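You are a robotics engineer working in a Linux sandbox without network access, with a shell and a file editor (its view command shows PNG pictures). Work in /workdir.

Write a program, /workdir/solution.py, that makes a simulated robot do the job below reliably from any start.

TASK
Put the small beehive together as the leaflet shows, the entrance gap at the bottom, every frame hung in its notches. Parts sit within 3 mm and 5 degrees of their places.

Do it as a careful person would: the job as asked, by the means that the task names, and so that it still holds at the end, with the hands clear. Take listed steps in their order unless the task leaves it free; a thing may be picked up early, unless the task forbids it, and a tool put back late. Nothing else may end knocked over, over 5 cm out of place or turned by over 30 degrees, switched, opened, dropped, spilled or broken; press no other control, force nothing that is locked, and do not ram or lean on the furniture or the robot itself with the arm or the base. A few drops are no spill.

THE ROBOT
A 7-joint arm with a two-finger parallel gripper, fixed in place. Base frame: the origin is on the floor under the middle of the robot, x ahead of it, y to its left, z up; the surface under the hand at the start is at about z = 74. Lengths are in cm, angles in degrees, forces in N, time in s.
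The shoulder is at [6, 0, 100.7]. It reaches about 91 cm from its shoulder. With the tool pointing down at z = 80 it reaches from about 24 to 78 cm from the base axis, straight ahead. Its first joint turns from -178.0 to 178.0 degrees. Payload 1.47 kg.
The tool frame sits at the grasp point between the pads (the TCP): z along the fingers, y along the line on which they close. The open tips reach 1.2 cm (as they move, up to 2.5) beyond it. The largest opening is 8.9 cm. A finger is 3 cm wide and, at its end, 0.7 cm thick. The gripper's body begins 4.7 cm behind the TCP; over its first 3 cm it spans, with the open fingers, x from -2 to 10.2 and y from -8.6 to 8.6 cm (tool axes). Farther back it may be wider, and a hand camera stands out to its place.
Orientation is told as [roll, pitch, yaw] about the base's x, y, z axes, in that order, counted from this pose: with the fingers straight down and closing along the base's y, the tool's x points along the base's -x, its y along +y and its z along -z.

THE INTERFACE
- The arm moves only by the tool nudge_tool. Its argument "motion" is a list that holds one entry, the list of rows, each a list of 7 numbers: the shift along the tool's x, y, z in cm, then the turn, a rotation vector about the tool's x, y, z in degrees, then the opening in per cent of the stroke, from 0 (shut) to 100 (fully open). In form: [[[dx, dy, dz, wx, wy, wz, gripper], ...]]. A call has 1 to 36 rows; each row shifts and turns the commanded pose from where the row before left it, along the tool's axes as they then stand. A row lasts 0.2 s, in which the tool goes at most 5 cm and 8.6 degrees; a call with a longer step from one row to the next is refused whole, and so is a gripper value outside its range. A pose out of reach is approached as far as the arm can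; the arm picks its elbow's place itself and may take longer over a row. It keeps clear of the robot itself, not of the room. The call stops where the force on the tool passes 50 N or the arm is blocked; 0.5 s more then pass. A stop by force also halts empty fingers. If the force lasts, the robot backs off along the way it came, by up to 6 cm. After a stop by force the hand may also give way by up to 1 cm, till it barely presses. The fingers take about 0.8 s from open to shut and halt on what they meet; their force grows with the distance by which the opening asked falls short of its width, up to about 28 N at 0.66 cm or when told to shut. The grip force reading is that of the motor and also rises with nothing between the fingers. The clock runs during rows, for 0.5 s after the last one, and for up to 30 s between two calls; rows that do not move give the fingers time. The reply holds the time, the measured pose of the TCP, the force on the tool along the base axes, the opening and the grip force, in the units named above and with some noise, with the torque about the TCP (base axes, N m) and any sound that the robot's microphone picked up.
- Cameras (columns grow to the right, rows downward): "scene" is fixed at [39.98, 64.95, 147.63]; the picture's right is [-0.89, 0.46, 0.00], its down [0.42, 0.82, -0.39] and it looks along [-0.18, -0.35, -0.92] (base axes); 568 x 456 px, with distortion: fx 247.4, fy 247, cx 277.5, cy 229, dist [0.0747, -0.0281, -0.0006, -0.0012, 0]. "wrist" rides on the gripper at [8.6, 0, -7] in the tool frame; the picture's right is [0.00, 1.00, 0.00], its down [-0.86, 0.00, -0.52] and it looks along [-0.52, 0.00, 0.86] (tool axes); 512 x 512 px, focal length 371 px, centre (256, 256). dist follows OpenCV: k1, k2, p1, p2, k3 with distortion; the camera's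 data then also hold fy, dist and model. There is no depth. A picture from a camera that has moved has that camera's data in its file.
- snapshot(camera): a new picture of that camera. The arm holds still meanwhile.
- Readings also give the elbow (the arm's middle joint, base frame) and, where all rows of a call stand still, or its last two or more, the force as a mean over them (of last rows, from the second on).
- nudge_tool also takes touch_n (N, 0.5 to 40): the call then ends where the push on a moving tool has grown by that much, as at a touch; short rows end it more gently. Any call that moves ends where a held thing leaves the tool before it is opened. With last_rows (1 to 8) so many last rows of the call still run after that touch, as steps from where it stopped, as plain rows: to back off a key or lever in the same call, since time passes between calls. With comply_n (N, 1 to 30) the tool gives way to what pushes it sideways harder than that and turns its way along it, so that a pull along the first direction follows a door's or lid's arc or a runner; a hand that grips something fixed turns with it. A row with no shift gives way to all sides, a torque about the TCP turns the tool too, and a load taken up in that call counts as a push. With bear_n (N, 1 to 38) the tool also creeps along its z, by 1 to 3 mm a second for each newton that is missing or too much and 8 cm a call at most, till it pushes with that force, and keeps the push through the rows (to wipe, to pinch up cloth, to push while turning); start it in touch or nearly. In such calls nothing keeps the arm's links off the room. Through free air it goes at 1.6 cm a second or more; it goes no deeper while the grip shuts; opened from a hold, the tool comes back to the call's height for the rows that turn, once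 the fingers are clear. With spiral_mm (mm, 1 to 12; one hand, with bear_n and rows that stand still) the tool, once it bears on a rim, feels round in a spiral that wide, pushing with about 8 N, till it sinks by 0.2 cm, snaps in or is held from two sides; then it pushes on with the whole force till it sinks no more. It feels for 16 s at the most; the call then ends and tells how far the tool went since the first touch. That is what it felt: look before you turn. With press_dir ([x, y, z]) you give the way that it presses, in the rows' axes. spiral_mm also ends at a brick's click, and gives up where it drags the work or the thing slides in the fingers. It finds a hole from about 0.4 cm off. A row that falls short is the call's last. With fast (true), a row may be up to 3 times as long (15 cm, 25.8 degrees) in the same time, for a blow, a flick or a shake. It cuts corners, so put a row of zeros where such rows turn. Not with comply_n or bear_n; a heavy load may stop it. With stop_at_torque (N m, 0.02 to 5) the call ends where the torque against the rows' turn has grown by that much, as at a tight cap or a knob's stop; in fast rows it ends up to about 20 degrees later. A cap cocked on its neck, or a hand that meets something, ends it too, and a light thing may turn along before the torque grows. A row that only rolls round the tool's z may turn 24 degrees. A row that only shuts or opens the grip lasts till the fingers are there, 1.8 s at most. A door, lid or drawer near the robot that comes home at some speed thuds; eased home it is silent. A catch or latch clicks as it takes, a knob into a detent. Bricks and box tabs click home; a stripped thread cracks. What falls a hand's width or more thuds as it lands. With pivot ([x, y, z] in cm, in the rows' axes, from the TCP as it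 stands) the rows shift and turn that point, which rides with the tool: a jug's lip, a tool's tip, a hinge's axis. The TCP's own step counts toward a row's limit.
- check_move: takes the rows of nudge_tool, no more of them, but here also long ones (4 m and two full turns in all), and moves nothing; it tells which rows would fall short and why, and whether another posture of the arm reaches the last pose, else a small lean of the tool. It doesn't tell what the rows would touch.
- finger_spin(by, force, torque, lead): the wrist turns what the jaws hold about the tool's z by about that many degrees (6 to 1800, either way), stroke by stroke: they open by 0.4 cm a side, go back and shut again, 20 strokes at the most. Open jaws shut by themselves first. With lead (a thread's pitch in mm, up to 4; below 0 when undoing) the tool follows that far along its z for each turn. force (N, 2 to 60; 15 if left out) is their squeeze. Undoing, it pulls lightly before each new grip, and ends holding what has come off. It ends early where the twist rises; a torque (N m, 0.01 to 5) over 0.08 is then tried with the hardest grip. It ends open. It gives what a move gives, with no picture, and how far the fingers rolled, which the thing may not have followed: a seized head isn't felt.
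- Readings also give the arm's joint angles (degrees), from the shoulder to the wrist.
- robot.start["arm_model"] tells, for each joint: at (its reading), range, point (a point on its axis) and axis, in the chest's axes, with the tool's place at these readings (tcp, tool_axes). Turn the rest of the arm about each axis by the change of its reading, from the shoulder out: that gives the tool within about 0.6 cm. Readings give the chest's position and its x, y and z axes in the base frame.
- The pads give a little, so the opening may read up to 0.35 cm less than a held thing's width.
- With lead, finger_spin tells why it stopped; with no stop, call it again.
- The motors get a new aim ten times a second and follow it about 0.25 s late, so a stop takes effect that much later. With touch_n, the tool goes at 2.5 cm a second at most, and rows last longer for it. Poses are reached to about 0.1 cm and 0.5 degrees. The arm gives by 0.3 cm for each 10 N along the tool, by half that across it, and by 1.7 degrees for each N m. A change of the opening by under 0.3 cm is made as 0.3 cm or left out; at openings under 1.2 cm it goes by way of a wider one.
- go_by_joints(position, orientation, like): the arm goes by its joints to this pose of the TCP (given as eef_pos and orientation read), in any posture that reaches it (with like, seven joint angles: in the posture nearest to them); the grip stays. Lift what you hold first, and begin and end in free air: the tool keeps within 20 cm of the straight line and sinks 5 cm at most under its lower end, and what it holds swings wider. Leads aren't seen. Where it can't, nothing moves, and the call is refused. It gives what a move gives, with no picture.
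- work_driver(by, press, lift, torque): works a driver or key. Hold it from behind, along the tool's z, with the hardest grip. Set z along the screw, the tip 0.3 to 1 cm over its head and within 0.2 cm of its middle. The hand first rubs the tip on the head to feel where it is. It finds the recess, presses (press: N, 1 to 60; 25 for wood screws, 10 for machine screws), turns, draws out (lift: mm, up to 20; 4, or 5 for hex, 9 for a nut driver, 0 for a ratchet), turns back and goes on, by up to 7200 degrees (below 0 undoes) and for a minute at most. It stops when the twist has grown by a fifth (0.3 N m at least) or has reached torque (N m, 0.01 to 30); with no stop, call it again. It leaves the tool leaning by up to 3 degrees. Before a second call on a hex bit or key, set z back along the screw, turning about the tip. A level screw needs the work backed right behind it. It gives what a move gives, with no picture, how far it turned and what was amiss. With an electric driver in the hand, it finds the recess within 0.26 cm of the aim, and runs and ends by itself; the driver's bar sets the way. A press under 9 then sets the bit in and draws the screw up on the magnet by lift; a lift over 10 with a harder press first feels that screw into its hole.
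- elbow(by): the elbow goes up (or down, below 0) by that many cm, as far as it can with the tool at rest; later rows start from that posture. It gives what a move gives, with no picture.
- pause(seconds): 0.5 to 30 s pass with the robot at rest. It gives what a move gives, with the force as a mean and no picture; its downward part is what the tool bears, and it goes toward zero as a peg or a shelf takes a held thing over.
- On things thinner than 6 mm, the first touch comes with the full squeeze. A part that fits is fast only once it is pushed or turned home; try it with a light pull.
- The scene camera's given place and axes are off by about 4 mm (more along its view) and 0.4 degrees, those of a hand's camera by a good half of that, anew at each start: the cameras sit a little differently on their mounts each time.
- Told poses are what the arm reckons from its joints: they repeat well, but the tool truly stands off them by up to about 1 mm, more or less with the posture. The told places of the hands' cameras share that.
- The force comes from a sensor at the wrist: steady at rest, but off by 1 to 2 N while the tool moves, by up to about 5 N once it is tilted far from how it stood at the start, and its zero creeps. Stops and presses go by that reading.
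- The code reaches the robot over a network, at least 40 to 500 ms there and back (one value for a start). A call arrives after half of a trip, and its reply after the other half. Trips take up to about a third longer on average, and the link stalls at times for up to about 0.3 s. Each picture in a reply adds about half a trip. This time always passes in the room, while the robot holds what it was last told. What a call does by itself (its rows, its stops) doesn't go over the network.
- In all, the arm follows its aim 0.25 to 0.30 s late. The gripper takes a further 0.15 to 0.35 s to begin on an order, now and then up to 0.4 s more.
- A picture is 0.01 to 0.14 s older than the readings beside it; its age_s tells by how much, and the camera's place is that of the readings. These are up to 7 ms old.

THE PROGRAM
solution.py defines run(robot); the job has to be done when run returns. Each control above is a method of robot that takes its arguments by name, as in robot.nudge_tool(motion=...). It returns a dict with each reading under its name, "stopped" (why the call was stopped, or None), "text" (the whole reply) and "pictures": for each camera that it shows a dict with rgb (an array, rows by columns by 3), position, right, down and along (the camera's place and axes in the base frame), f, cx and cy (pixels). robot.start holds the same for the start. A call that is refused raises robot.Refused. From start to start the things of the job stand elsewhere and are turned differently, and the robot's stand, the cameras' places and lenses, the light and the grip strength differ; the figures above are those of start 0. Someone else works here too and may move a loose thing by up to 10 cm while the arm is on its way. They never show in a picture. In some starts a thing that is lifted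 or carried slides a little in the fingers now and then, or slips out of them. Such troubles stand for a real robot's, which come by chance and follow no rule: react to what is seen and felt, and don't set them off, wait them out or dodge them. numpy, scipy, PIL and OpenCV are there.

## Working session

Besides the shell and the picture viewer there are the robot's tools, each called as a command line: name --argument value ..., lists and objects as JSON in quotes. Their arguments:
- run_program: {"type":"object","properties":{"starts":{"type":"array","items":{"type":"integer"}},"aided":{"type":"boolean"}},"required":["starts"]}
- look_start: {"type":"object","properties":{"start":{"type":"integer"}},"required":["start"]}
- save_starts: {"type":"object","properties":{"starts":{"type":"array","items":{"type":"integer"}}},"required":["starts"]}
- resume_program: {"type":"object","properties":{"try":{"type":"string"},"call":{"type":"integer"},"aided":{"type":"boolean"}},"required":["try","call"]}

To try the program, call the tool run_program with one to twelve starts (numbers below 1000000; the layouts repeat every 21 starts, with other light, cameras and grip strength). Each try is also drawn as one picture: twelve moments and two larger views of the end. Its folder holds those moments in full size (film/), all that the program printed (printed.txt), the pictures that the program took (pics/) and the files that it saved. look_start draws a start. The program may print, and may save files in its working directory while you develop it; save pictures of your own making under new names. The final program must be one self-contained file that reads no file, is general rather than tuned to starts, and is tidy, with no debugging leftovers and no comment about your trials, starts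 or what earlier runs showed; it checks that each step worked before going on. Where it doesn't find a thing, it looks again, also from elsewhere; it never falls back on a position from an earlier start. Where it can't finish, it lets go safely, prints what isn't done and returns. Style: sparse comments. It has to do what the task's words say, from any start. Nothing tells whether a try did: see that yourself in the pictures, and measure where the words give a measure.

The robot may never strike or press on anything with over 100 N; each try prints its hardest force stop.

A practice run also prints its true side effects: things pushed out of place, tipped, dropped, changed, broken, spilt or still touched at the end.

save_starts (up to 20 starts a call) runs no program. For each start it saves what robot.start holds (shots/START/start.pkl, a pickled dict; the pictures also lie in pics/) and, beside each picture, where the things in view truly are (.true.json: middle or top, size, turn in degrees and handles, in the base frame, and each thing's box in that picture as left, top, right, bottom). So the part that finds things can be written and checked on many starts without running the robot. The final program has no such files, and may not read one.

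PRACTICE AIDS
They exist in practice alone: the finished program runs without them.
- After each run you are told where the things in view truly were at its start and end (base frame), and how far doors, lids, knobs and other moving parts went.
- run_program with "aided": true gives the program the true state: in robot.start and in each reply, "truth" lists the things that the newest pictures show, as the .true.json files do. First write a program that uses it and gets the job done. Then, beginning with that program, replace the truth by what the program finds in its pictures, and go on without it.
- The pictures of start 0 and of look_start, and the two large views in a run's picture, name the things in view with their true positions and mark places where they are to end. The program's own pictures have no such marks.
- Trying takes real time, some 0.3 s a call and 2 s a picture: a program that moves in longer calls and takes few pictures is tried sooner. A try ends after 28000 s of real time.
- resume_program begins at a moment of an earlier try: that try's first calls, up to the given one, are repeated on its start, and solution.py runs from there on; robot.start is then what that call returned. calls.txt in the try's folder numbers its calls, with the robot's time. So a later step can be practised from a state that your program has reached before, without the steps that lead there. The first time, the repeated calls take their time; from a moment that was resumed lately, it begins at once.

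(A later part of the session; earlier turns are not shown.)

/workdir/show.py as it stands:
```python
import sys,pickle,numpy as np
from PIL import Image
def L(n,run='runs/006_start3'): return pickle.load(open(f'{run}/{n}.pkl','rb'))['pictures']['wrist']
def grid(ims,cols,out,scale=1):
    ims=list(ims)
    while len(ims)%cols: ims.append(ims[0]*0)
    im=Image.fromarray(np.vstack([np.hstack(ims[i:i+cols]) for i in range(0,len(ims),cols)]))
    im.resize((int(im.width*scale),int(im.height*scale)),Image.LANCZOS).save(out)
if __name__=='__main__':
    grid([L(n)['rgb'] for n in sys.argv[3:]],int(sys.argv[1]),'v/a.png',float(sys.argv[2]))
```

```bash
cd /workdir && sed -n 1,300p src/70_job.py
```

```text
# ---------------------------------------------------------------- the job

@dataclass(frozen=True)
class Step:
    """A part, the parts it is lined up with, its place in the hive, how far it sinks into its fit and in all."""
    kind: str
    supports: tuple
    seat: tuple
    fit: float
    lift: float


SLOTS = (-6, -3, 0, 3, 6)
STEPS = [
    Step('entrance block', ('floor',), (0, -6.38, 1.2), 2.8, 4.0),
    Step('brood box', ('floor',), (0, 0, 2.8), 1.2, 4.0),
    *(Step('deep frame', ('brood box',), (x, 0, 4.6), 0.9, 10.5) for x in SLOTS),
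    Step('excluder', ('brood box',), (0, 0, 14.0), 0.0, 3.0),
    Step('honey box', ('excluder', 'brood box'), (0, 0, 13.1), 2.0, 4.0),
    *(Step('shallow frame', ('honey box',), (x, 0, 15.7), 0.9, 7.0) for x in SLOTS),
    Step('crown board', ('honey box',), (0, 0, 21.6), 0.0, 3.0),
    Step('bung', ('crown board',), (0, 0, 21.6), 0.4, 3.0),
    Step('roof', ('crown board', 'honey box'), (0, 0, 20.7), 2.0, 4.5),
]
LARGE = ['leaflet', 'floor', 'brood box', 'honey box', 'roof', 'crown board', 'excluder']
SMALL = [step.kind for step in STEPS if step.kind not in LARGE]
FRAMES = ('deep frame', 'shallow frame')
SLIM = (*FRAMES, 'entrance block')
TRAYS = ('excluder', 'crown board')
LIDS = (*TRAYS, 'roof')
WORKSPACE = ((-5, -80), (100, 85))
FREE = (1, 1, 0.3, 2, 2, 5)
ASKEW = (1, 1, 1, 5, 5, 5)
SEATED = (1, 1, 0.05, 0.1, 0.1, 5)
JUST_GRIPPED = (0.15, 0.1, 0.03, 0.3, 0.1, 0.5)
AS_GRIPPED = (0.05, 0.03, 0.02, 0.5, 0.08, 0.1)
SLID = (0.08, 0.03, 0.3, 1.0, 2.0, 0.2)
NUDGES = ((0, 0), (0, 0), (0, 0.15), (0, -0.15), (0.15, 0), (-0.15, 0))


def moves_about(centre, *ranges):
    """All moves that combine these shifts and turns along the axes of the pose centre."""
    twists = np.array(list(itertools.product(*ranges)), float)
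    moves = np.tile(np.eye(4), (len(twists), 1, 1))
    moves[:, :3, :3], moves[:, :3, 3] = turn(twists[:, 3:]), twists[:, :3]
    return centre @ moves @ inv(centre)


def span(most, step):
    return np.arange(-round(most / step), round(most / step) + 1) * step


def best_of(expected, *rivals):
    rival = max(rivals, key=lambda found: found.merit)
    return rival if rival.merit > expected.merit + 0.2 else expected


def top_of(thing):
    return apply(thing.T, UP * thing.shape.high[2])


class Builder:
    def __init__(self, robot):
        self.arm, self.things = Arm(robot), []
        self.table = self.held = self.grip = self.bar = self.taken_at = None

    def others(self, *things):
        return [other for other in self.things if other not in things]

    def the(self, kind):
        return next(thing for thing in self.things if thing.kind == kind)

    def goal(self, step, yaw=0):
        floor = self.the('floor').T
        poses = [thing.T for thing in self.things if thing.placed and thing.kind in step.supports] or [floor]
        heading = yaw_of(floor)
        heading += np.mean([wrap(yaw_of(T) - heading, 180) for T in poses])
        return flat(*np.mean(poses, 0)[:2, 3], TABLE, heading) @ flat(*step.seat, yaw)

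    def goals(self, step):
        return {yaw: self.goal(step, yaw) for yaw in (range(0, 360, 30) if step.kind == 'bung' else (0, 180))}

    def loose(self, kind):
        return [thing for thing in self.things if thing.kind == kind and not thing.placed]

    def steps_left(self):
        steps = list(STEPS)
        for thing in self.things:
            if thing.placed and thing.kind != 'floor':
                steps.remove(next(step for step in steps if step.kind == thing.kind))
        return steps

    def off_goal(self, thing, step):
        """The yaw of the goal that the thing is nearest to, and the twist by which it stands off that."""
        misses = {yaw: twist_of(inv(goal) @ thing.T) for yaw, goal in self.goals(step).items()}
        return min(misses.items(), key=lambda pair: abs(pair[1][5]))

    def sits_right(self, thing, step):
        miss = self.off_goal(thing, step)[1]
        shift, angle = (0.18, 0.8) if thing.kind in TRAYS else (0.28, 1.5)
        return norm(miss[:2]) < shift and abs(miss[2]) < 0.25 and norm(miss[3:]) < angle + 0.5 and abs(miss[5]) < angle

    def scene_at(self, step):
        """The things that will stand about when this step comes, apart from those of its kind."""
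        earlier = STEPS[:STEPS.index(step)]
        gone = [other.kind for other in (*earlier, step)]
        return ([thing for thing in self.things if thing.kind not in gone]
                + [Thing(other.kind, self.goal(other), True) for other in earlier])

    # moving

    def room(self, T):
        others, opening = self.others(self.held), round(max(self.arm.width, self.arm.opening), 1)
        points = hand_points(opening)[0][::3]
        if self.held:
            points = np.vstack([points, apply(inv(self.grip), thing_points(self.held.kind))])
        return min(body_room(T, opening, others), distance(apply(T, points), others))

    def travel(self, T):
        arm = self.arm
        start = to_polar(arm.aim)
        start[3] = 180 - arm.joints[6] + wrap(start[3] - 180 + arm.joints[6])
        up, across, down = route(start, to_polar(T), self.room)
        if arm.follow(up + across) and self.room(arm.aim) > 3:
            arm.straighten()
        if arm.stopped or not arm.follow(down):
            raise Trouble(f'the way was cut short ({arm.stopped})')

    def hover(self, T, height):
        self.travel(from_polar(within_reach(to_polar(T), T[2, 3] + height)))

    # looking

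    def view(self):
        view = self.arm.view()
        if self.held:
            if not self.holds():
                raise Trouble(f'the {self.held.kind} slipped out')
            self.measure_grip(view)
        return view

    def views_of(self, point, distance, spins):
        views = []
        for spin in spins:
            poses = (pointing(point, distance + more, spin, lean) for more in (0, 5, 10) for lean in (0, 15, 30, 45))
            T = next((T for T in poses if spare_reach(T) > 0.5 and spare_spin(T) > 0 and self.room(T) > 3), None)
            if T is not None:
                self.travel(T)
                views.append(self.view())
        return views

    def sweep_table(self, shift=0):
        arm, views = self.arm, []
        arm.opening = STROKE
        arm.move(from_polar(within_reach(to_polar(arm.aim), max(arm.aim[2, 3], 114))))
        angles = np.arange(-66, 103, 14) + shift
        for number, angle in enumerate(angles if azimuth(arm.aim[:3, 3]) < 18 else angles[::-1]):
            distance, lean = ((61, 40), (48, 30))[(number + bool(shift)) % 2]
            self.travel(from_polar([angle, distance, 120, 180, 0, lean]))
            views.append(self.view())
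        return views

    def survey(self):
        views = self.sweep_table()
        self.things = detect(views, WORKSPACE, LARGE, [])
        self.calibrate(views)
        self.take_note(detect(views, WORKSPACE, self.missing(), self.things))
        if self.missing():
            self.take_note(detect(views + self.sweep_table(7), WORKSPACE, self.missing(), self.things))
        if 'floor' in self.missing():
            raise Trouble('the floor was not found')
        self.the('floor').placed = True
        self.table = cv2.convexHull(np.vstack([footprint(thing) for thing in self.others(*self.loose('leaflet'))]))[:, 0]
        self.calibrate(views + self.views_of(self.the('floor').T[:3, 3], 20, (60, 180, 300)))

    def missing(self):
        kinds = LARGE + SMALL
        for thing in self.others():
            if thing.kind in kinds:
                kinds.remove(thing.kind)
        return kinds

    def take_note(self, things):
        self.things += things
        for thing in things:
            if 'frame' in thing.kind and thing.T[2, 3] > TABLE + 0.3:
                self.things.append(Thing('rack', flat(*thing.T[:2, 3], TABLE, yaw_of(thing.T))))

    def calibrate(self, views):
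        parts = [thing for thing in self.things if thing.kind not in ('leaflet', 'rack')]
        error, poses = mount_error(views, bodies(parts))
        self.arm.mount = self.arm.mount @ error
        for thing, T in zip(parts, poses):
            thing.T = T
        LOG('mount', twist_of(self.arm.mount).round(3).tolist())

    def measure(self, thing, views, spread=SEATED):
        """Updates the thing's pose from these views; False if they don't show it about there, None if it is hidden."""
        others = bodies(self.others(thing))
        found = fit(views, thing.shape, thing.T, others, spread)
        if found.count < 25:
            LOG('measure', thing.kind, 'hidden', found.count)
            return None
        if not found.sound:
            moves = moves_about(thing.T, span(1.2, 0.12), span(1.2, 0.12), [0], [0], [0], span(8, 1))
            starts = (thing.T, sweep(views[-1], thing.shape, thing.T, others, moves))
            found = best_of(found, *(fit(views, thing.shape, start, others, FREE) for start in starts))
        colour = colour_match(views, thing.shape, found.T, others)
        LOG('measure', thing.kind, 'sup %.2f weak %.2f n %d col %.2f' % (found.support, found.weakest, found.count, colour), twist_of(inv(thing.T) @ found.T).round(2).tolist(), found.T[:3, 3].round(2).tolist())
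        if not found.plausible or found.support + colour < 0.85:
            return False
        thing.T = found.T
        return True

    def measure_hive(self, support, views):
        """Updates the pose of this part of the hive, and of all that is joined to it."""
        before = support.T
        seen = self.measure(support, views)
        after, support.T = support.T, before
        move = twist_of(inv(before) @ after)
        if seen is False or (support.kind in TRAYS and (norm(move[:2]) > 0.25 or abs(move[5]) > 1)):
            raise Trouble(f'the {support.kind} is not where it was')
        self.move_hive(before, after)

    def move_hive(self, before, after):
        move = levelled(after, before[2, 3]) @ inv(levelled(before, before[2, 3]))
        for thing in self.things:
            if thing.placed:
                thing.T = move @ thing.T

    def inspect(self):
        """Looks at the hive from three sides. A tray that has shifted on it counts as loose again."""
        stack = sorted((thing for thing in self.things if thing.placed and thing.kind in LARGE), key=lambda thing: thing.T[2, 3])
        top, box = stack[-1], [thing for thing in stack if thing.kind not in TRAYS][-1]
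        self.arm.opening = STROKE
        views = self.views_of(top_of(top), 22, (60, 180, 300))
        try:
            self.measure_hive(box, views)
        except Trouble:
            rests = {top.kind: [(LEVEL, top.T[2, 3] - TABLE, *RESTS[top.kind][0][2:])]}
            found = detect(views, (top.T[:2, 3] - 14, top.T[:2, 3] + 14), [top.kind], [], rests)
            if not found:
                raise
            half_turns = round(yaw_of(inv(top.T) @ found[0].T) / 180) if top.kind != 'floor' else 0
            self.move_hive(top.T, found[0].T @ flat(yaw=180 * half_turns))
            self.measure_hive(box, views)
        if top is not box:
            seen = self.measure(top, views)
            top.placed = seen is None or (seen and self.sits_right(top, next(s for s in STEPS if s.kind == top.kind)))
            LOG('inspect', top.kind, top.placed)

    def fit_held(self, view, spread, *ranges):
        """Fits the held thing, from the best of these shifts and turns about the middle of the pads."""
        shape, others, T = self.held.shape, bodies(self.others(self.held)), view.tool @ inv(self.grip)
        lean = np.degrees(np.arctan2(-view.tool[2, 0], -view.tool[2, 2]))
        pads = pose((0, 0, tip_reach(self.bar.thickness) - self.bar.depth / 2), turn([0, lean, 0]))
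        start = sweep(view, shape, T, others, moves_about(view.tool @ pads, *ranges)) if ranges else T
        found = fit([view], shape, start, others, spread, self.grip @ pads)
        LOG('   fit_held', spread, bool(ranges), found.count, '%.2f/%.2f' % (found.support, found.weakest), twist_of(inv(view.tool @ pads) @ found.T @ self.grip @ pads).round(2).tolist())
        return found

    def measure_grip(self, view):
        """Updates how the held thing sits in the fingers, which let it slide and pivot between their pads."""
        found = first = self.fit_held(view, AS_GRIPPED)
        if not found.sound:
            slides = (span(0.12, 0.04), [0], 0.45 + span(0.7, 0.05), [0], span(8, 0.4), [0])
            found = best_of(found, self.fit_held(view, SLID), self.fit_held(view, SLID, *slides))
        LOG('grip', self.held.kind, found.count, '%.2f/%.2f' % (found.support, found.weakest), twist_of(inv(view.tool @ pose((0, 0, 1.9))) @ found.T @ self.grip @ pose((0, 0, 1.9))).round(2).tolist(), '' if found is first else 'SLID')
        if found.support > 0.3:
            self.grip = inv(found.T) @ view.tool
        self.held.T = view.tool @ inv(self.grip)

    def confirm_grip(self):
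        """Checks a new grip. A slim thing lies midway between the pads, which shows how the camera sits on the hand."""
        view, thing = self.arm.view(), self.held
        found = self.fit_held(view, JUST_GRIPPED, span(0.24, 0.04), span(0.18, 0.02), [0], [0], [0], span(0.5, 0.25))
        LOG('confirm', thing.kind, found.count, '%.2f/%.2f' % (found.support, found.weakest), twist_of(inv(view.tool) @ found.T @ self.grip).round(2).tolist())
        if found.count < 25:
            return
        if not found.plausible:
            raise Trouble(f'the {thing.kind} is not in the fingers as planned')
        offset = np.eye(4)
        if found.sound and thing.kind in SLIM:
            offset = step_of(twist_of(inv(view.tool) @ found.T @ self.grip) * [0, 0.7, 0, 0, 0, 0.7])
            eye = inv(view.tool) @ view.camera
            self.arm.mount = self.arm.mount @ inv(eye) @ inv(offset) @ eye
        self.grip = inv(found.T) @ view.tool @ offset

    def search(self, thing):
        """Looks round the place where a loose thing was for it and its like."""
        centre = thing.T[:2, 3]
        self.arm.opening = STROKE
        views = self.views_of(np.r_[centre, TABLE + 3], 28, (120, 180, 240))
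        self.things = self.others(*(other for other in self.loose(thing.kind) if norm(other.T[:2, 3] - centre) < 8))
        self.take_note(detect(views, (centre - 18, centre + 18), self.missing(), self.things))

    def search_table(self, shift=0):
        self.take_note(detect(self.sweep_table(shift), WORKSPACE, self.missing(), self.things))

    # handling
```

```bash
cd /workdir && sed -n 300,600p src/70_job.py; cat src/90_run.py; cat dev/rec.py; cat mkdev.sh build.sh
```

```text
    # handling

    def holds(self):
        return self.held is not None and self.arm.width > self.bar.thickness - 0.5

    def settle(self, T, point):
        """Steers the measured tool onto T, going by this point of the tool's frame."""
        arm, tried = self.arm, []
        arm.follow(split(arm.aim, T, 2, 4) + [T])
        for number in range(4):
            twist = twist_of(inv(arm.tool) @ T)[3:]
            miss = apply(T, point) - apply(arm.tool, point)
            tried.append((max(norm(miss[:2]) / 0.075, norm(twist) / 0.5), number, arm.aim))
            if tried[-1][0] < 1 or number == 3:
                break
            spun = pose(point) @ pose(rot=turn(twist * (np.abs(twist) > 0.28) * 0.7)) @ pose(-point)
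            arm.follow([pose(0.6 * miss) @ arm.aim @ spun] * 2)
        if min(tried)[0] < tried[-1][0] - 0.2:
            arm.follow([min(tried)[2]] * 2)
        LOG('   settle', [float(round(t[0], 1)) for t in tried], (apply(T, point) - apply(arm.tool, point)).round(2).tolist(), twist_of(inv(arm.tool) @ T)[3:].round(1).tolist())

    def approach(self, thing, choose):
        """Hovers over the thing for the grip that choose() gives; returns that, and what else was chosen."""
        for _ in range(4):
            cost, grip, choice = choose()
            if grip is None:
                raise Trouble(f'there is no room to take the {thing.kind}')
            LOG('plan', thing.kind, round(cost, 1), grip.bar.depth, twist_of(grip.tool @ pose(rot=DOWN)).round(1).tolist())
            planned, self.arm.opening = thing.T, grip.opening
            self.hover(thing.T @ grip.tool, 11)
            if not self.measure(thing, [self.view()], FREE if tilt_of(thing.T) > 0.7 else SEATED):
                self.search(thing)
                break
            move = twist_of(inv(planned) @ thing.T)
            if norm(move[:3]) < 0.8 and norm(move[3:]) < 3:
                return grip, choice
        raise Trouble(f'the {thing.kind} is not where it was')

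    def reach_down(self, thing, grip):
        arm, T = self.arm, thing.T @ grip.tool
        above = lifted(T, grip.bar.depth + 0.6)
        if not arm.move(lifted(above, 1), touch_n=8):
            raise Trouble(f'something is in the way to the {thing.kind}')
        self.settle(above, np.zeros(3))
        arm.rise(T[2, 3] - arm.tool[2, 3], step=0.2, touch_n=4)
        LOG('   down', round(arm.tool[2, 3] - T[2, 3], 2), arm.stopped)
        if arm.tool[2, 3] > T[2, 3] + 0.25:
            raise Trouble(f'the fingers did not get down beside the {thing.kind}')

    def take(self, thing, goals, lift):
        """Picks the thing up with a grip that suits one of the goals (a dict); returns that goal's key."""
        arm = self.arm
        grip, choice = self.approach(thing, lambda: choose_grip(thing, goals, lift, self.things))
        self.reach_down(thing, grip)
        arm.fingers(0)
        if not -0.5 < arm.width - grip.bar.thickness < 0.3:
            arm.fingers(grip.opening)
            raise Trouble(f'the fingers missed the {thing.kind}')
        self.held, self.bar, self.taken_at = thing, grip.bar, (arm.aim, thing.T)
        self.grip = grip.tool @ step_of(twist_of(inv(thing.T @ grip.tool) @ arm.tool) * [1, 0, 1, 0, 1, 0])
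        self.confirm_grip()
        if not arm.rise(lift, step=1.0) or not self.holds():
            raise Trouble(f'the {thing.kind} did not come up')
        return choice

    def release(self):
        arm = self.arm
        if self.held.kind in TRAYS:
            arm.rise(0.15)
        self.held.T, self.held = arm.tool @ inv(self.grip), None
        arm.fingers(self.bar.thickness + PARTING)
        arm.rise(self.bar.depth + 0.6, step=0.6)

    def line_up(self, step, views):
        if step.kind not in LIDS:
            self.measure_hive(self.the(step.supports[0]), views)

    def bring(self, step, yaw):
        """Carries the held thing to just over its fit; returns a view of the hive from on the way."""
        arm = self.arm
        self.hover(self.goal(step, yaw) @ self.grip, step.lift + 2.5)
        view = self.view()
        self.line_up(step, [view])
        arm.move(lifted(self.goal(step, yaw), step.lift) @ self.grip, step=1.5, angle=4)
        if not arm.move(lifted(self.goal(step, yaw), step.fit + 0.7) @ self.grip, step=0.5, touch_n=5):
            raise Trouble(f'the {self.held.kind} caught on its way down')
        return view

    def lower(self, goal):
        """Lowers the held thing till it bears; tells whether it is as good as home."""
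        arm, thing = self.arm, self.held
        arm.rise(goal[2, 3] - 0.9 - (arm.tool @ inv(self.grip))[2, 3], step=0.12, touch_n=9)
        self.view()
        miss = twist_of(inv(goal) @ thing.T)
        LOG('touch', miss.round(2).tolist(), arm.force.tolist(), arm.torque.tolist())
        return miss[2] < self.bar.drop + (-0.05 if thing.kind == 'bung' else 0.05) and norm(miss[3:5]) < 2.5

    def seat(self, step, yaw, views):
        arm, thing = self.arm, self.held
        mating = UP * (thing.shape.high[2] - 0.7 if thing.kind in FRAMES else 0)
        for nudge in NUDGES:
            self.line_up(step, views + [self.view()])
            goal, views, hanging = self.goal(step, yaw), [], self.grip
            self.settle(lifted(goal @ flat(*nudge), step.fit + 0.5) @ self.grip, apply(inv(self.grip), mating))
            home = self.lower(goal)
            if not home and thing.kind not in FRAMES + TRAYS:
                arm.feel_round()
                home = self.lower(goal)
            if home:
                return self.release()
            arm.rise(goal[2, 3] + step.fit + 0.7 - thing.T[2, 3], step=0.4)
            self.grip = hanging
        raise Trouble(f'the {thing.kind} does not go down')

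    def tap(self, z):
        """Presses down with shut fingers and tells how far over z they met something."""
        arm = self.arm
        arm.fingers(0)
        tips = hand_points(0)[0]
        arm.rise(z - 0.7 - apply(arm.aim, tips)[:, 2].min(), step=0.15, touch_n=6)
        height = apply(arm.tool, tips)[:, 2].min() - z
        arm.rise(2, step=1.0)
        LOG('tap', round(height, 2), '' if abs(height) < 0.22 else 'BAD')
        return height

    def check(self, step, thing, yaw):
        """Makes sure that the thing is at its place: small ones by touch, the rest by sight."""
        arm, thing.T = self.arm, self.goal(step, yaw)
        if thing.kind == 'bung':
            arm.move(pointing(top_of(thing), 4.5, to_polar(arm.aim)[3]))
        if thing.kind in (*FRAMES, 'bung'):
            height = self.tap(top_of(thing)[2])
            if abs(height) < 0.22:
                return
            thing.T = lifted(thing.T, max(height, 0))
            self.measure(thing, self.views_of(top_of(thing), 10, (100, 180, 260)), ASKEW)
        else:
            self.back_off(9)
            views = [self.view()]
            if step.kind in SMALL:
                self.line_up(step, views)
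            thing.T = self.goal(step, yaw)
            good = self.measure(thing, views) and self.sits_right(thing, step)
            LOG('check', thing.kind, self.off_goal(thing, step)[1].round(2).tolist(), 'ok' if good else 'BAD')
            if good:
                thing.T = levelled(thing.T, TABLE + step.seat[2])
                return
        raise Trouble(f'the {thing.kind} is not at its place')

    def back_off(self, height):
        self.arm.opening = max(self.arm.opening, 4.0)
        self.arm.move(from_polar(within_reach(to_polar(self.arm.aim), self.arm.aim[2, 3] + height)))

    def put_down(self, tool, T):
        """Sets the held thing down at T, with the tool at this pose."""
        arm, thing = self.arm, self.held
        if norm(arm.aim[:3, 3] - tool[:3, 3]) > 0.5:
            self.hover(tool, 4.5)
            if arm.move(lifted(tool, 1.5), step=0.5, touch_n=5):
                arm.move(lifted(tool, -0.4), step=0.15, touch_n=5)
        self.release()
        thing.T = T

    def move_aside(self, thing, step):
        """Moves the thing to a spot where it can be gripped well for this step; False if there is none."""
        later, goals = self.scene_at(step), self.goals(step)
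        spots = itertools.islice(free_spots(thing, self.table, self.others(thing) + later), 400)
        spots = (spot.T for spot in spots if choose_grip(spot, goals, step.lift, later, 3.0)[1])
        spots = dict(enumerate(itertools.islice(spots, 8)))
        LOG('aside', thing.kind, len(spots))
        if not choose_grip(thing, spots, 4.5, self.things)[1]:
            return False
        spot = spots[self.take(thing, spots, 4.5)]
        self.view()
        self.put_down(spot @ self.grip, spot)
        return True

    def drag_nearer(self, thing):
        """Pulls the thing by its handle; False if that would not bring it nearer."""
        arm, centre = self.arm, thing.T[:3, 3]
        _, hook, pull = choose_hook(thing, self.things)
        if hook is None or radius(centre + pull) > radius(centre) - 3:
            return False
        hook, pull = self.approach(thing, lambda: choose_hook(thing, self.things))
        self.reach_down(thing, hook)
        start = arm.tool[:3, 3]
        arm.move(pose(pull) @ arm.aim, step=0.5, touch_n=20)
        way = arm.tool[:3, 3] - start
        arm.move(pose(3 * UP - pull / norm(pull)) @ arm.aim, step=1.0)
        thing.T = pose(way * [0.8, 0.8, 0]) @ thing.T
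        LOG('drag', way.round(2).tolist())
        self.search(thing)
        return True

    def fetch(self, thing, step):
        """Brings a thing that can't be gripped firmly where it lies to a better spot."""
        for _ in range(3):
            grip = choose_grip(thing, self.goals(step), step.lift, self.things)[1]
            if grip and grip.firm:
                break
            if not (thing.kind == 'roof' and self.drag_nearer(thing)) and not self.move_aside(thing, step):
                break
            thing = self.pick(step)
        return thing

    def make_room(self, step):
        """Moves aside what the hand couldn't get at well once the box of this step is on."""
        for later in {other.kind: other for other in STEPS[-2:STEPS.index(step):-1]}.values():
            scene, goals = self.scene_at(later), self.goals(later)
            for thing in self.loose(later.kind):
                now = choose_grip(thing, goals, later.lift, [other for other in scene if not other.placed])[0]
                if choose_grip(thing, goals, later.lift, scene)[0] > now + 5:
                    self.move_aside(thing, later)

    def recover(self):
        """Gets the hand empty and clear again."""
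        arm = self.arm
        arm.rest()
        if self.holds():
            self.put_down(*self.taken_at)
        elif self.held:
            LOG('DROPPED', self.held.kind, arm.tool[:3, 3].round(1))
            self.held.T = arm.tool @ inv(self.grip)
            self.held.T, self.held = fallen(self.held, self.others(self.held)), None
        arm.rise(4, step=1.0)

    def pick(self, step):
        """The thing to use for this step: one that lies on the hive already, or else the handiest."""
        for shift in (0, 7):
            if not self.loose(step.kind):
                self.search_table(shift)
        if not self.loose(step.kind):
            raise Trouble(f'no {step.kind} was found')
        on_hive = [thing for thing in self.loose(step.kind) if overlap(thing, self.the('floor')) > 0.5]
        return min(on_hive or self.loose(step.kind),
                   key=lambda thing: choose_grip(thing, self.goals(step), step.lift, self.things)[0])

    def fit_in(self, step):
        LOG('=====', step.kind, step.seat)
        if step.kind.endswith('box'):
            self.make_room(step)
        thing = self.pick(step)
        yaw, miss = self.off_goal(thing, step)
        if norm(miss[:2]) < 1.5 and abs(miss[5]) < 16 and miss[2] < step.fit + 0.7:
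            self.take(thing, {yaw: self.goal(step, yaw)}, step.fit + 0.9 - miss[2])
            self.seat(step, yaw, [])
        else:
            thing = self.fetch(thing, step)
            yaw = self.take(thing, self.goals(step), step.lift)
            self.seat(step, yaw, [self.bring(step, yaw)])
        self.check(step, thing, yaw)
        thing.placed = True

    def build(self):
        troubles, troubled, hive_in_doubt = collections.Counter(), False, False
        while steps := self.steps_left():
            try:
                if troubled:
                    self.recover()
                if self.table is None:
                    self.survey()
                if hive_in_doubt:
                    self.inspect()
                elif steps[0].kind in LIDS and not troubled:
                    self.back_off(10)
                    self.measure_hive(self.the(steps[0].supports[0]), [self.view()])
                troubled = hive_in_doubt = False
                self.fit_in(self.steps_left()[0])
            except Trouble as trouble:
                LOG('TROUBLE', trouble)
                troubles[steps[0]] += 5 if 'was found' in str(trouble) else 1
                if troubles[steps[0]] > 8:
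                    raise
                troubled = True
                hive_in_doubt |= self.table is not None and norm((self.arm.tool - self.the('floor').T)[:2, 3]) < 20

    def let_go(self):
        """Puts back what the hand holds, or else lowers it where it is, and leaves."""
        arm = self.arm
        with contextlib.suppress(Trouble):
            self.recover()
        if self.holds():
            arm.rise(TABLE - (arm.tool @ inv(self.grip))[2, 3], step=0.4, touch_n=5)
            self.release()
        self.back_off(10)


def run(robot):
    builder = Builder(robot)
    try:
        builder.build()
    except Trouble as trouble:
        with contextlib.suppress(Trouble):
            builder.let_go()
        print(f'Stopped: {trouble}. Not put in place:', ', '.join(step.kind for step in builder.steps_left()))
    else:
        print('The hive is put together.')

import pickle as _pk, time as _tm
_log = open('log.txt', 'w')
def LOG(*a): print(*a, file=_log, flush=True)
class _Rec:
    def __init__(s, r): s._r = r; s.start = r.start; s.Refused = r.Refused; s.n = 0; s.last = r.start; s.calls = 0
    def __getattr__(s, name):
        def f(**k):
            s.calls += 1
            try: rep = getattr(s._r, name)(**k)
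            except s.Refused as e:
                LOG('   #%d REFUSED' % s.calls, name, e); raise
            if name == 'snapshot':
                d = dict(rep); d['arm'] = {a: b for a, b in s.last.items() if a not in ('pictures', 'truth')}
                _pk.dump(d, open('V%03d.pkl' % s.n, 'wb')); LOG('   #%d view V%03d' % (s.calls, s.n)); s.n += 1
            elif 'eef_pos' in rep:
                s.last = rep
                extra = [l for l in rep['text'].split('\n') if l.split(':')[0] not in ('time','eef_pos','orientation','ft_force','torque','width','grasp_force','joint angles','elbow','chest position','chest axes',"joints allow a turn about the tool's z of")]
                if name != 'pause' or extra: LOG('   #%d' % s.calls, name[:5], len(k['motion'][0]) if 'motion' in k else '', rep['time'], rep['eef_pos'], rep['orientation'], 'F', rep['ft_force'], rep['torque'], 'w', rep['width'], rep['grasp_force'], 'j', [round(j) for j in rep['joint angles']], extra or '')
            return rep
        return f
_run = run
def run(robot):
    t = _tm.process_time()
    try: _run(_Rec(robot))
    except Exception:
        import traceback; LOG(traceback.format_exc()); print(traceback.format_exc()[-600:])
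    finally: LOG('cpu', round(_tm.process_time() - t))
_fits = []
def _wrap(name):
    f = getattr(Builder, name)
    def g(self, *a, **k):
        thing = self.held if name == 'measure_grip' else a[0]
        v = a[0] if name == 'measure_grip' else a[1][-1]
        before = v.tool @ inv(self.grip) if name == 'measure_grip' else thing.T
        r = f(self, *a, **k)
        _fits.append(dict(n=v.n, what=name, kind=thing.kind, before=before, after=thing.T, mount=self.arm.mount, grip=self.grip, bar=self.bar and (self.bar.thickness, self.bar.depth), others=[(t.kind, t.T) for t in self.others(thing)]))
        _pk.dump(_fits, open('fits.pkl', 'wb'))
        return r
    setattr(Builder, name, g)
_wrap('measure'); _wrap('measure_grip')
_view = Arm.view
def _v(self):
    v = _view(self); v.n = self.robot.n - 1
    return v
Arm.view = _v
#!/bin/bash
# mkdev.sh [X.py] : dev build with the recorder
cd /workdir; ./build.sh; if [ -n "$1" ]; then cat core.py "$@" dev/rec.py > solution.py; else cat full.py dev/rec.py > solution.py; fi
#!/bin/bash
cd /workdir; cat src/[1-8]*.py > core.py; cat src/[1-9]*.py > full.py
```

```bash
cd /workdir && cp -r src src_025b && cat t9.py && cat t21.py | head -70 && cat sm.sh sl.sh lg.sh && cat dev/b.py && ls runs | tail -20
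```

```text
from tr import *
import time,core,sys
class B(Builder):
    def __init__(s): s.held=None
    def take(s,thing,goals,lift):
        c,g,k=choose_grip(thing,goals,lift,s.things); s.last=(c,g); s.goalT=goals[k] if g else None
        if g is None: raise Trouble('none')
        s.held=thing; s.grip=g.tool
        return k
    def drag_nearer(s,thing):
        c,h,pull=choose_hook(thing,s.things); ce=thing.T[:3,3]
        if h is None or radius(ce+pull)>radius(ce)-3: return False
        a=wrap(yaw_of(thing.T)-azimuth(ce),180); out.append('[drag %.0f c%.0f]'%(norm(pull),c))
        thing.T=pose(pull*(1-.7/norm(pull)))@thing.T@flat(yaw=-np.sign(a)*0.7*norm(pull)); return True
    def view(s): pass
    def bring(s,*a): pass
    def check(s,*a): pass
    def tag(s):
        c,r=s.last; lean=round(tilt_of(r.tool@pose(rot=DOWN))); return '%.0f%s%s'%(c,'L%d'%lean if lean else '','S' if r.bar.cost>5 else '')
    def put_down(s,tool,T): out.append('[%s %s d%.0f y%.0f]'%(s.held.kind[:4],s.tag(),norm(T[:2,3]-s.held.T[:2,3]),wrap(yaw_of(T)-yaw_of(s.held.T)))); s.held.T=T; s.held=None
    def seat(s,st,yaw,v): out.append(s.tag()); s.held.T=s.goalT; s.held=None
for s in map(int,sys.argv[1:]) if sys.argv[1:] else range(21):
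    th=[Thing(k,T) for k,T in pickle.load(open(f'lay/{s}.pkl','rb'))]
    b=B(); b.things=[]; b.take_note(th); b.the('floor').placed=True
    b.table=cv2.convexHull(np.vstack([footprint(thing) for thing in b.others(*b.loose('leaflet'))]))[:,0]
    out=[]; t0=time.time()
    try:
        while b.steps_left(): b.fit_in(b.steps_left()[0])
    except Trouble as e: out.append(str(e))
    print(s,'%.0fs'%(time.time()-t0),' '.join(out))
from ov import *
import time,json
def case_real(run,ns,kind,centre):
    F=[f for f in fits(run) if f['n']<=ns[0]][-1]
    known=[Thing(k,T) for k,T in F['others'] if k!=kind]
    return run,ns,kind,np.array(centre),known,F['mount']
cases=[case_real('runs/025_start21',[22,23,24],'entrance block',(47.6,28.8)),case_real('runs/023_start31',[22,23,24],'entrance block',None)]
for run in ('runs/024_start3','runs/024_start11'):
    for d in pickle.load(open(run+'/drops.pkl','rb')):
        cases.append((run,d['views'],d['kind'],d['T'][:2,3],[Thing(k,T) for k,T in d['things']],d['mount']))
sel=[int(a) for a in sys.argv[1:] if a.isdigit()] or range(len(cases)); ims=[]
core.VERB='-v' in sys.argv
for i in sel:
    run,ns,kind,c,known,mount=cases[i]; V=[load(n,run,mount) for n in ns]
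    if c.ndim==0: c=np.mean([v.tool[:2,3] for v in V],0)
    t=time.time(); th=find_stray(V,(c-20,c+20),kind,known); th=None if th is None else Thing(kind,th)
    s=SHAPES[kind]
    if th:
        f=fit(V,s,th.T,bodies(known),(1,1,1,8,8,8)); print(i,kind,'%.1fs'%(time.time()-t),'%.2f/%.2f'%(f.support,f.weakest),f.count,apply(th.T,s.middle).round(1),th.T[2,:3].round(2))
    else: print(i,kind,'none %.1fs'%(time.time()-t))
    v=V[0] if not th else max(V,key=lambda v:len(clean_edges(v,s,th.T,bodies(known))[0]))
    im=v.rgb.astype(np.uint8)
    if th:
        dots(im,v,s,th.T,bodies(known),(255,0,255),1)
        u=np.clip(v.pixels(apply(inv(v.camera)@th.T,s.middle)),150,362).astype(int); im=im[u[1]-150:u[1]+150,u[0]-150:u[0]+150].copy()
    else: im=cv2.resize(im,(300,300),interpolation=cv2.INTER_AREA)
    cv2.putText(im,str(i),(5,25),0,.8,(255,0,255),2); ims.append(im)
grid(ims,5,'v/a.png',1)
#!/bin/bash
# sm.sh RUN : anomalies only
for d in /workdir/runs/$1*; do echo "## $(basename $d) views $(ls $d/V*.pkl | wc -l) steps $(grep -c '^=====' $d/log.txt) touches $(grep -c '^touch' $d/log.txt) $(grep cpu $d/log.txt)"
awk '/^=====/{st=$2" "$3" "$4} / view V/{v=$1" "$3} 
/^ +(raise|File|self\.|fit_held|return|try|~|\^)/{next}
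/^ +#/&&/left the|thud|heard/{sub(/F \[.*j \[[^]]*\]/,""); print st" "$0; next}
/SLID|BAD|Trouble|TROUBLE|REFUSED|Error|DROPPED|relocat/{print st" ["v"] "$0; next}
/^(grip|confirm)/{for(i=1;i<=NF;i++)if($i~/\//){split($i,a,"/"); if(a[1]<0.65||a[2]<0.5)print st" ["v"] "$0}}
/^measure/&&/sup/{for(i=1;i<NF;i++){if($i=="sup")s=$(i+1); if($i=="weak")w=$(i+1)}; if(s<0.7||w<0.5)print st" ["v"] "$0}' $d/log.txt | cut -c1-${2:-200}; done
#!/bin/bash
# sl.sh RUNDIR from to : log between call numbers, compact
awk -v a=$2 -v b=$3 '/^ +#[0-9]+ /{n=substr($1,2)+0} n>=a&&n<=b' /workdir/runs/$1/log.txt | grep -v -E "fit_held|pause" | sed -E 's/ j \[[^]]*\]//; s/the force on the tool changed by as much as was asked; the commanded pose now lies/TOUCH/; s/ +#/#/; s/nudge //' | cut -c1-${4:-175}
#!/bin/bash
# lg.sh RUN : short log
d=$(ls -d /workdir/runs/$1* | head -1); grep -v -E '#[0-9]+ (nudge|pause|go_by)' $d/log.txt | sed -E 's/^ +#([0-9]+) view (V[0-9]+)/[\1 \2]/' | awk '/^\[/{printf "%s ",$0; next}{print}'
def run(robot):
    arm=Arm(robot); arm.opening=0
    arm.read(robot.pause(seconds=0.5)); arm.aim=arm.tool
    r=robot.nudge_tool(motion=[[[0,0,0,0,0,0,0]]*2],bear_n=9,spiral_mm=3,press_dir=[0,0,1])
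    print(r['text']); arm.read(r); arm.aim=arm.tool
    arm.view()
    arm.fingers(2.1); arm.rise(4,step=0.6); arm.opening=4; arm.rise(9); arm.view()
021_start9
022_start15
023_start28
023_start31
023_start34
023_start39
024_start11
024_start3
025_start21
025_start22
025_start23
025_start24
025_start25
025_start26
025_start27
025_start29
025_start30
025_start32
025_start33
025_start35
```

```bash
cd /workdir && cat dims.py | head -30; cat t22.py; grep -h "^measure" runs/025_*/log.txt | awk '{ if ($0 ~ /hidden/) next; for(i=1;i<=NF;i++){ if($i=="sup") s=$(i+1); if($i=="weak") w=$(i+1)}; k=$2; n[k]++; if (s<0.72||w<0.55) u[k]++; if (s<0.6||w<0.4) v[k]++ } END {for (k in n) print k, n[k], u[k], v[k]}'
```

```text
from core import *
import core
core.LOG=LOG=lambda *a: print(*a) if core.__dict__.get("VERB") else None
import pickle,sys
from show import grid
from scipy import sparse
def load(n,run='runs/006_start3',mount=np.eye(4)):
    if isinstance(n,(int,np.integer)): n='V%03d'%n
    r=pickle.load(open(f'{run}/{n}.pkl','rb')); a=r['arm']
    tool=pose(a['eef_pos'],Rotation.from_euler('xyz',a['orientation'],degrees=True).as_matrix()@np.diag([-1.,1,-1]))
    return View(r['pictures']['wrist'],tool,a['width'],mount)
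def draw(view,bodies,scale=2,gain=1):
    im=cv2.resize(np.clip(view.rgb*gain,0,255).astype(np.uint8),None,fx=scale,fy=scale,interpolation=cv2.INTER_CUBIC)
    for i,(s,T) in enumerate(bodies):
        pts,pa=clean_edges(view,s,T,bodies[:i]+bodies[i+1:])
        for u in outline(view,s,T,pts)[1]: cv2.circle(im,tuple(np.round(((u+.5)*scale-.5)*8).astype(int)),8 if scale>1 else 5,(255,0,255),-1,cv2.LINE_AA,3)
    return im
def bundle(V,B,names,reaches,freedims=True,perview=0.03,quiet=False,zs=None,far=70):
    keys={}; eye=np.eye(4); told=[v.camera.copy() for v in V]; adj=[np.eye(4) for v in V]
    zs=[T[2,3] for s,T in B]
    for it,reach in enumerate(reaches):
        obs=[]
        for vi,v in enumerate(V):
            v.camera=told[vi]@adj[vi]@eye
            for bi,(s,T) in enumerate(B):
                if norm(T[:3,3]-v.camera[:3,3])>far: continue
                pts,pa=clean_edges(v,s,T,[tuple(b) for b in B[:bi]+B[bi+1:]])
                if len(pts)<10: continue
                p,px,n,_=outline(v,s,T,pts); off,w=find_edges(v,px,n,reach)
                Jb,Jc=jacobians(v,T,s.points[pts],p,n)
import sys; sys.argv=['x','999']
exec(open('t21.py').read().split('sel=')[0])
for i in (2,6,9,13,15,18):
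    run,ns,kind,c,known,mount=cases[i]; V=[load(n,run,mount) for n in ns]
    print(i,twist_of(mount).round(3))
    big=[t for t in known if t.kind in LARGE and t.kind!='leaflet']
    print('  ',[ '%s %.2f'%(t.kind,f.support) for t in big if (f:=fit(V,t.shape,t.T,bodies([k for k in known if k is not t]),SEATED)).count>50])
    e,P=mount_error(V,bodies(big)); print('   change',twist_of(e).round(3))
    print('  ',[ '%s %.2f'%(t.kind,f.support) for t in big if (f:=fit(V,t.shape,t.T,bodies([k for k in known if k is not t]),SEATED)).count>50])
bung 14 2 2
crown 52  
shallow 58  
deep 55 2 1
entrance 26 2 2
excluder 45  
roof 38 7 6
brood 157 7 6
floor 63 1 
honey 128 3 1
```

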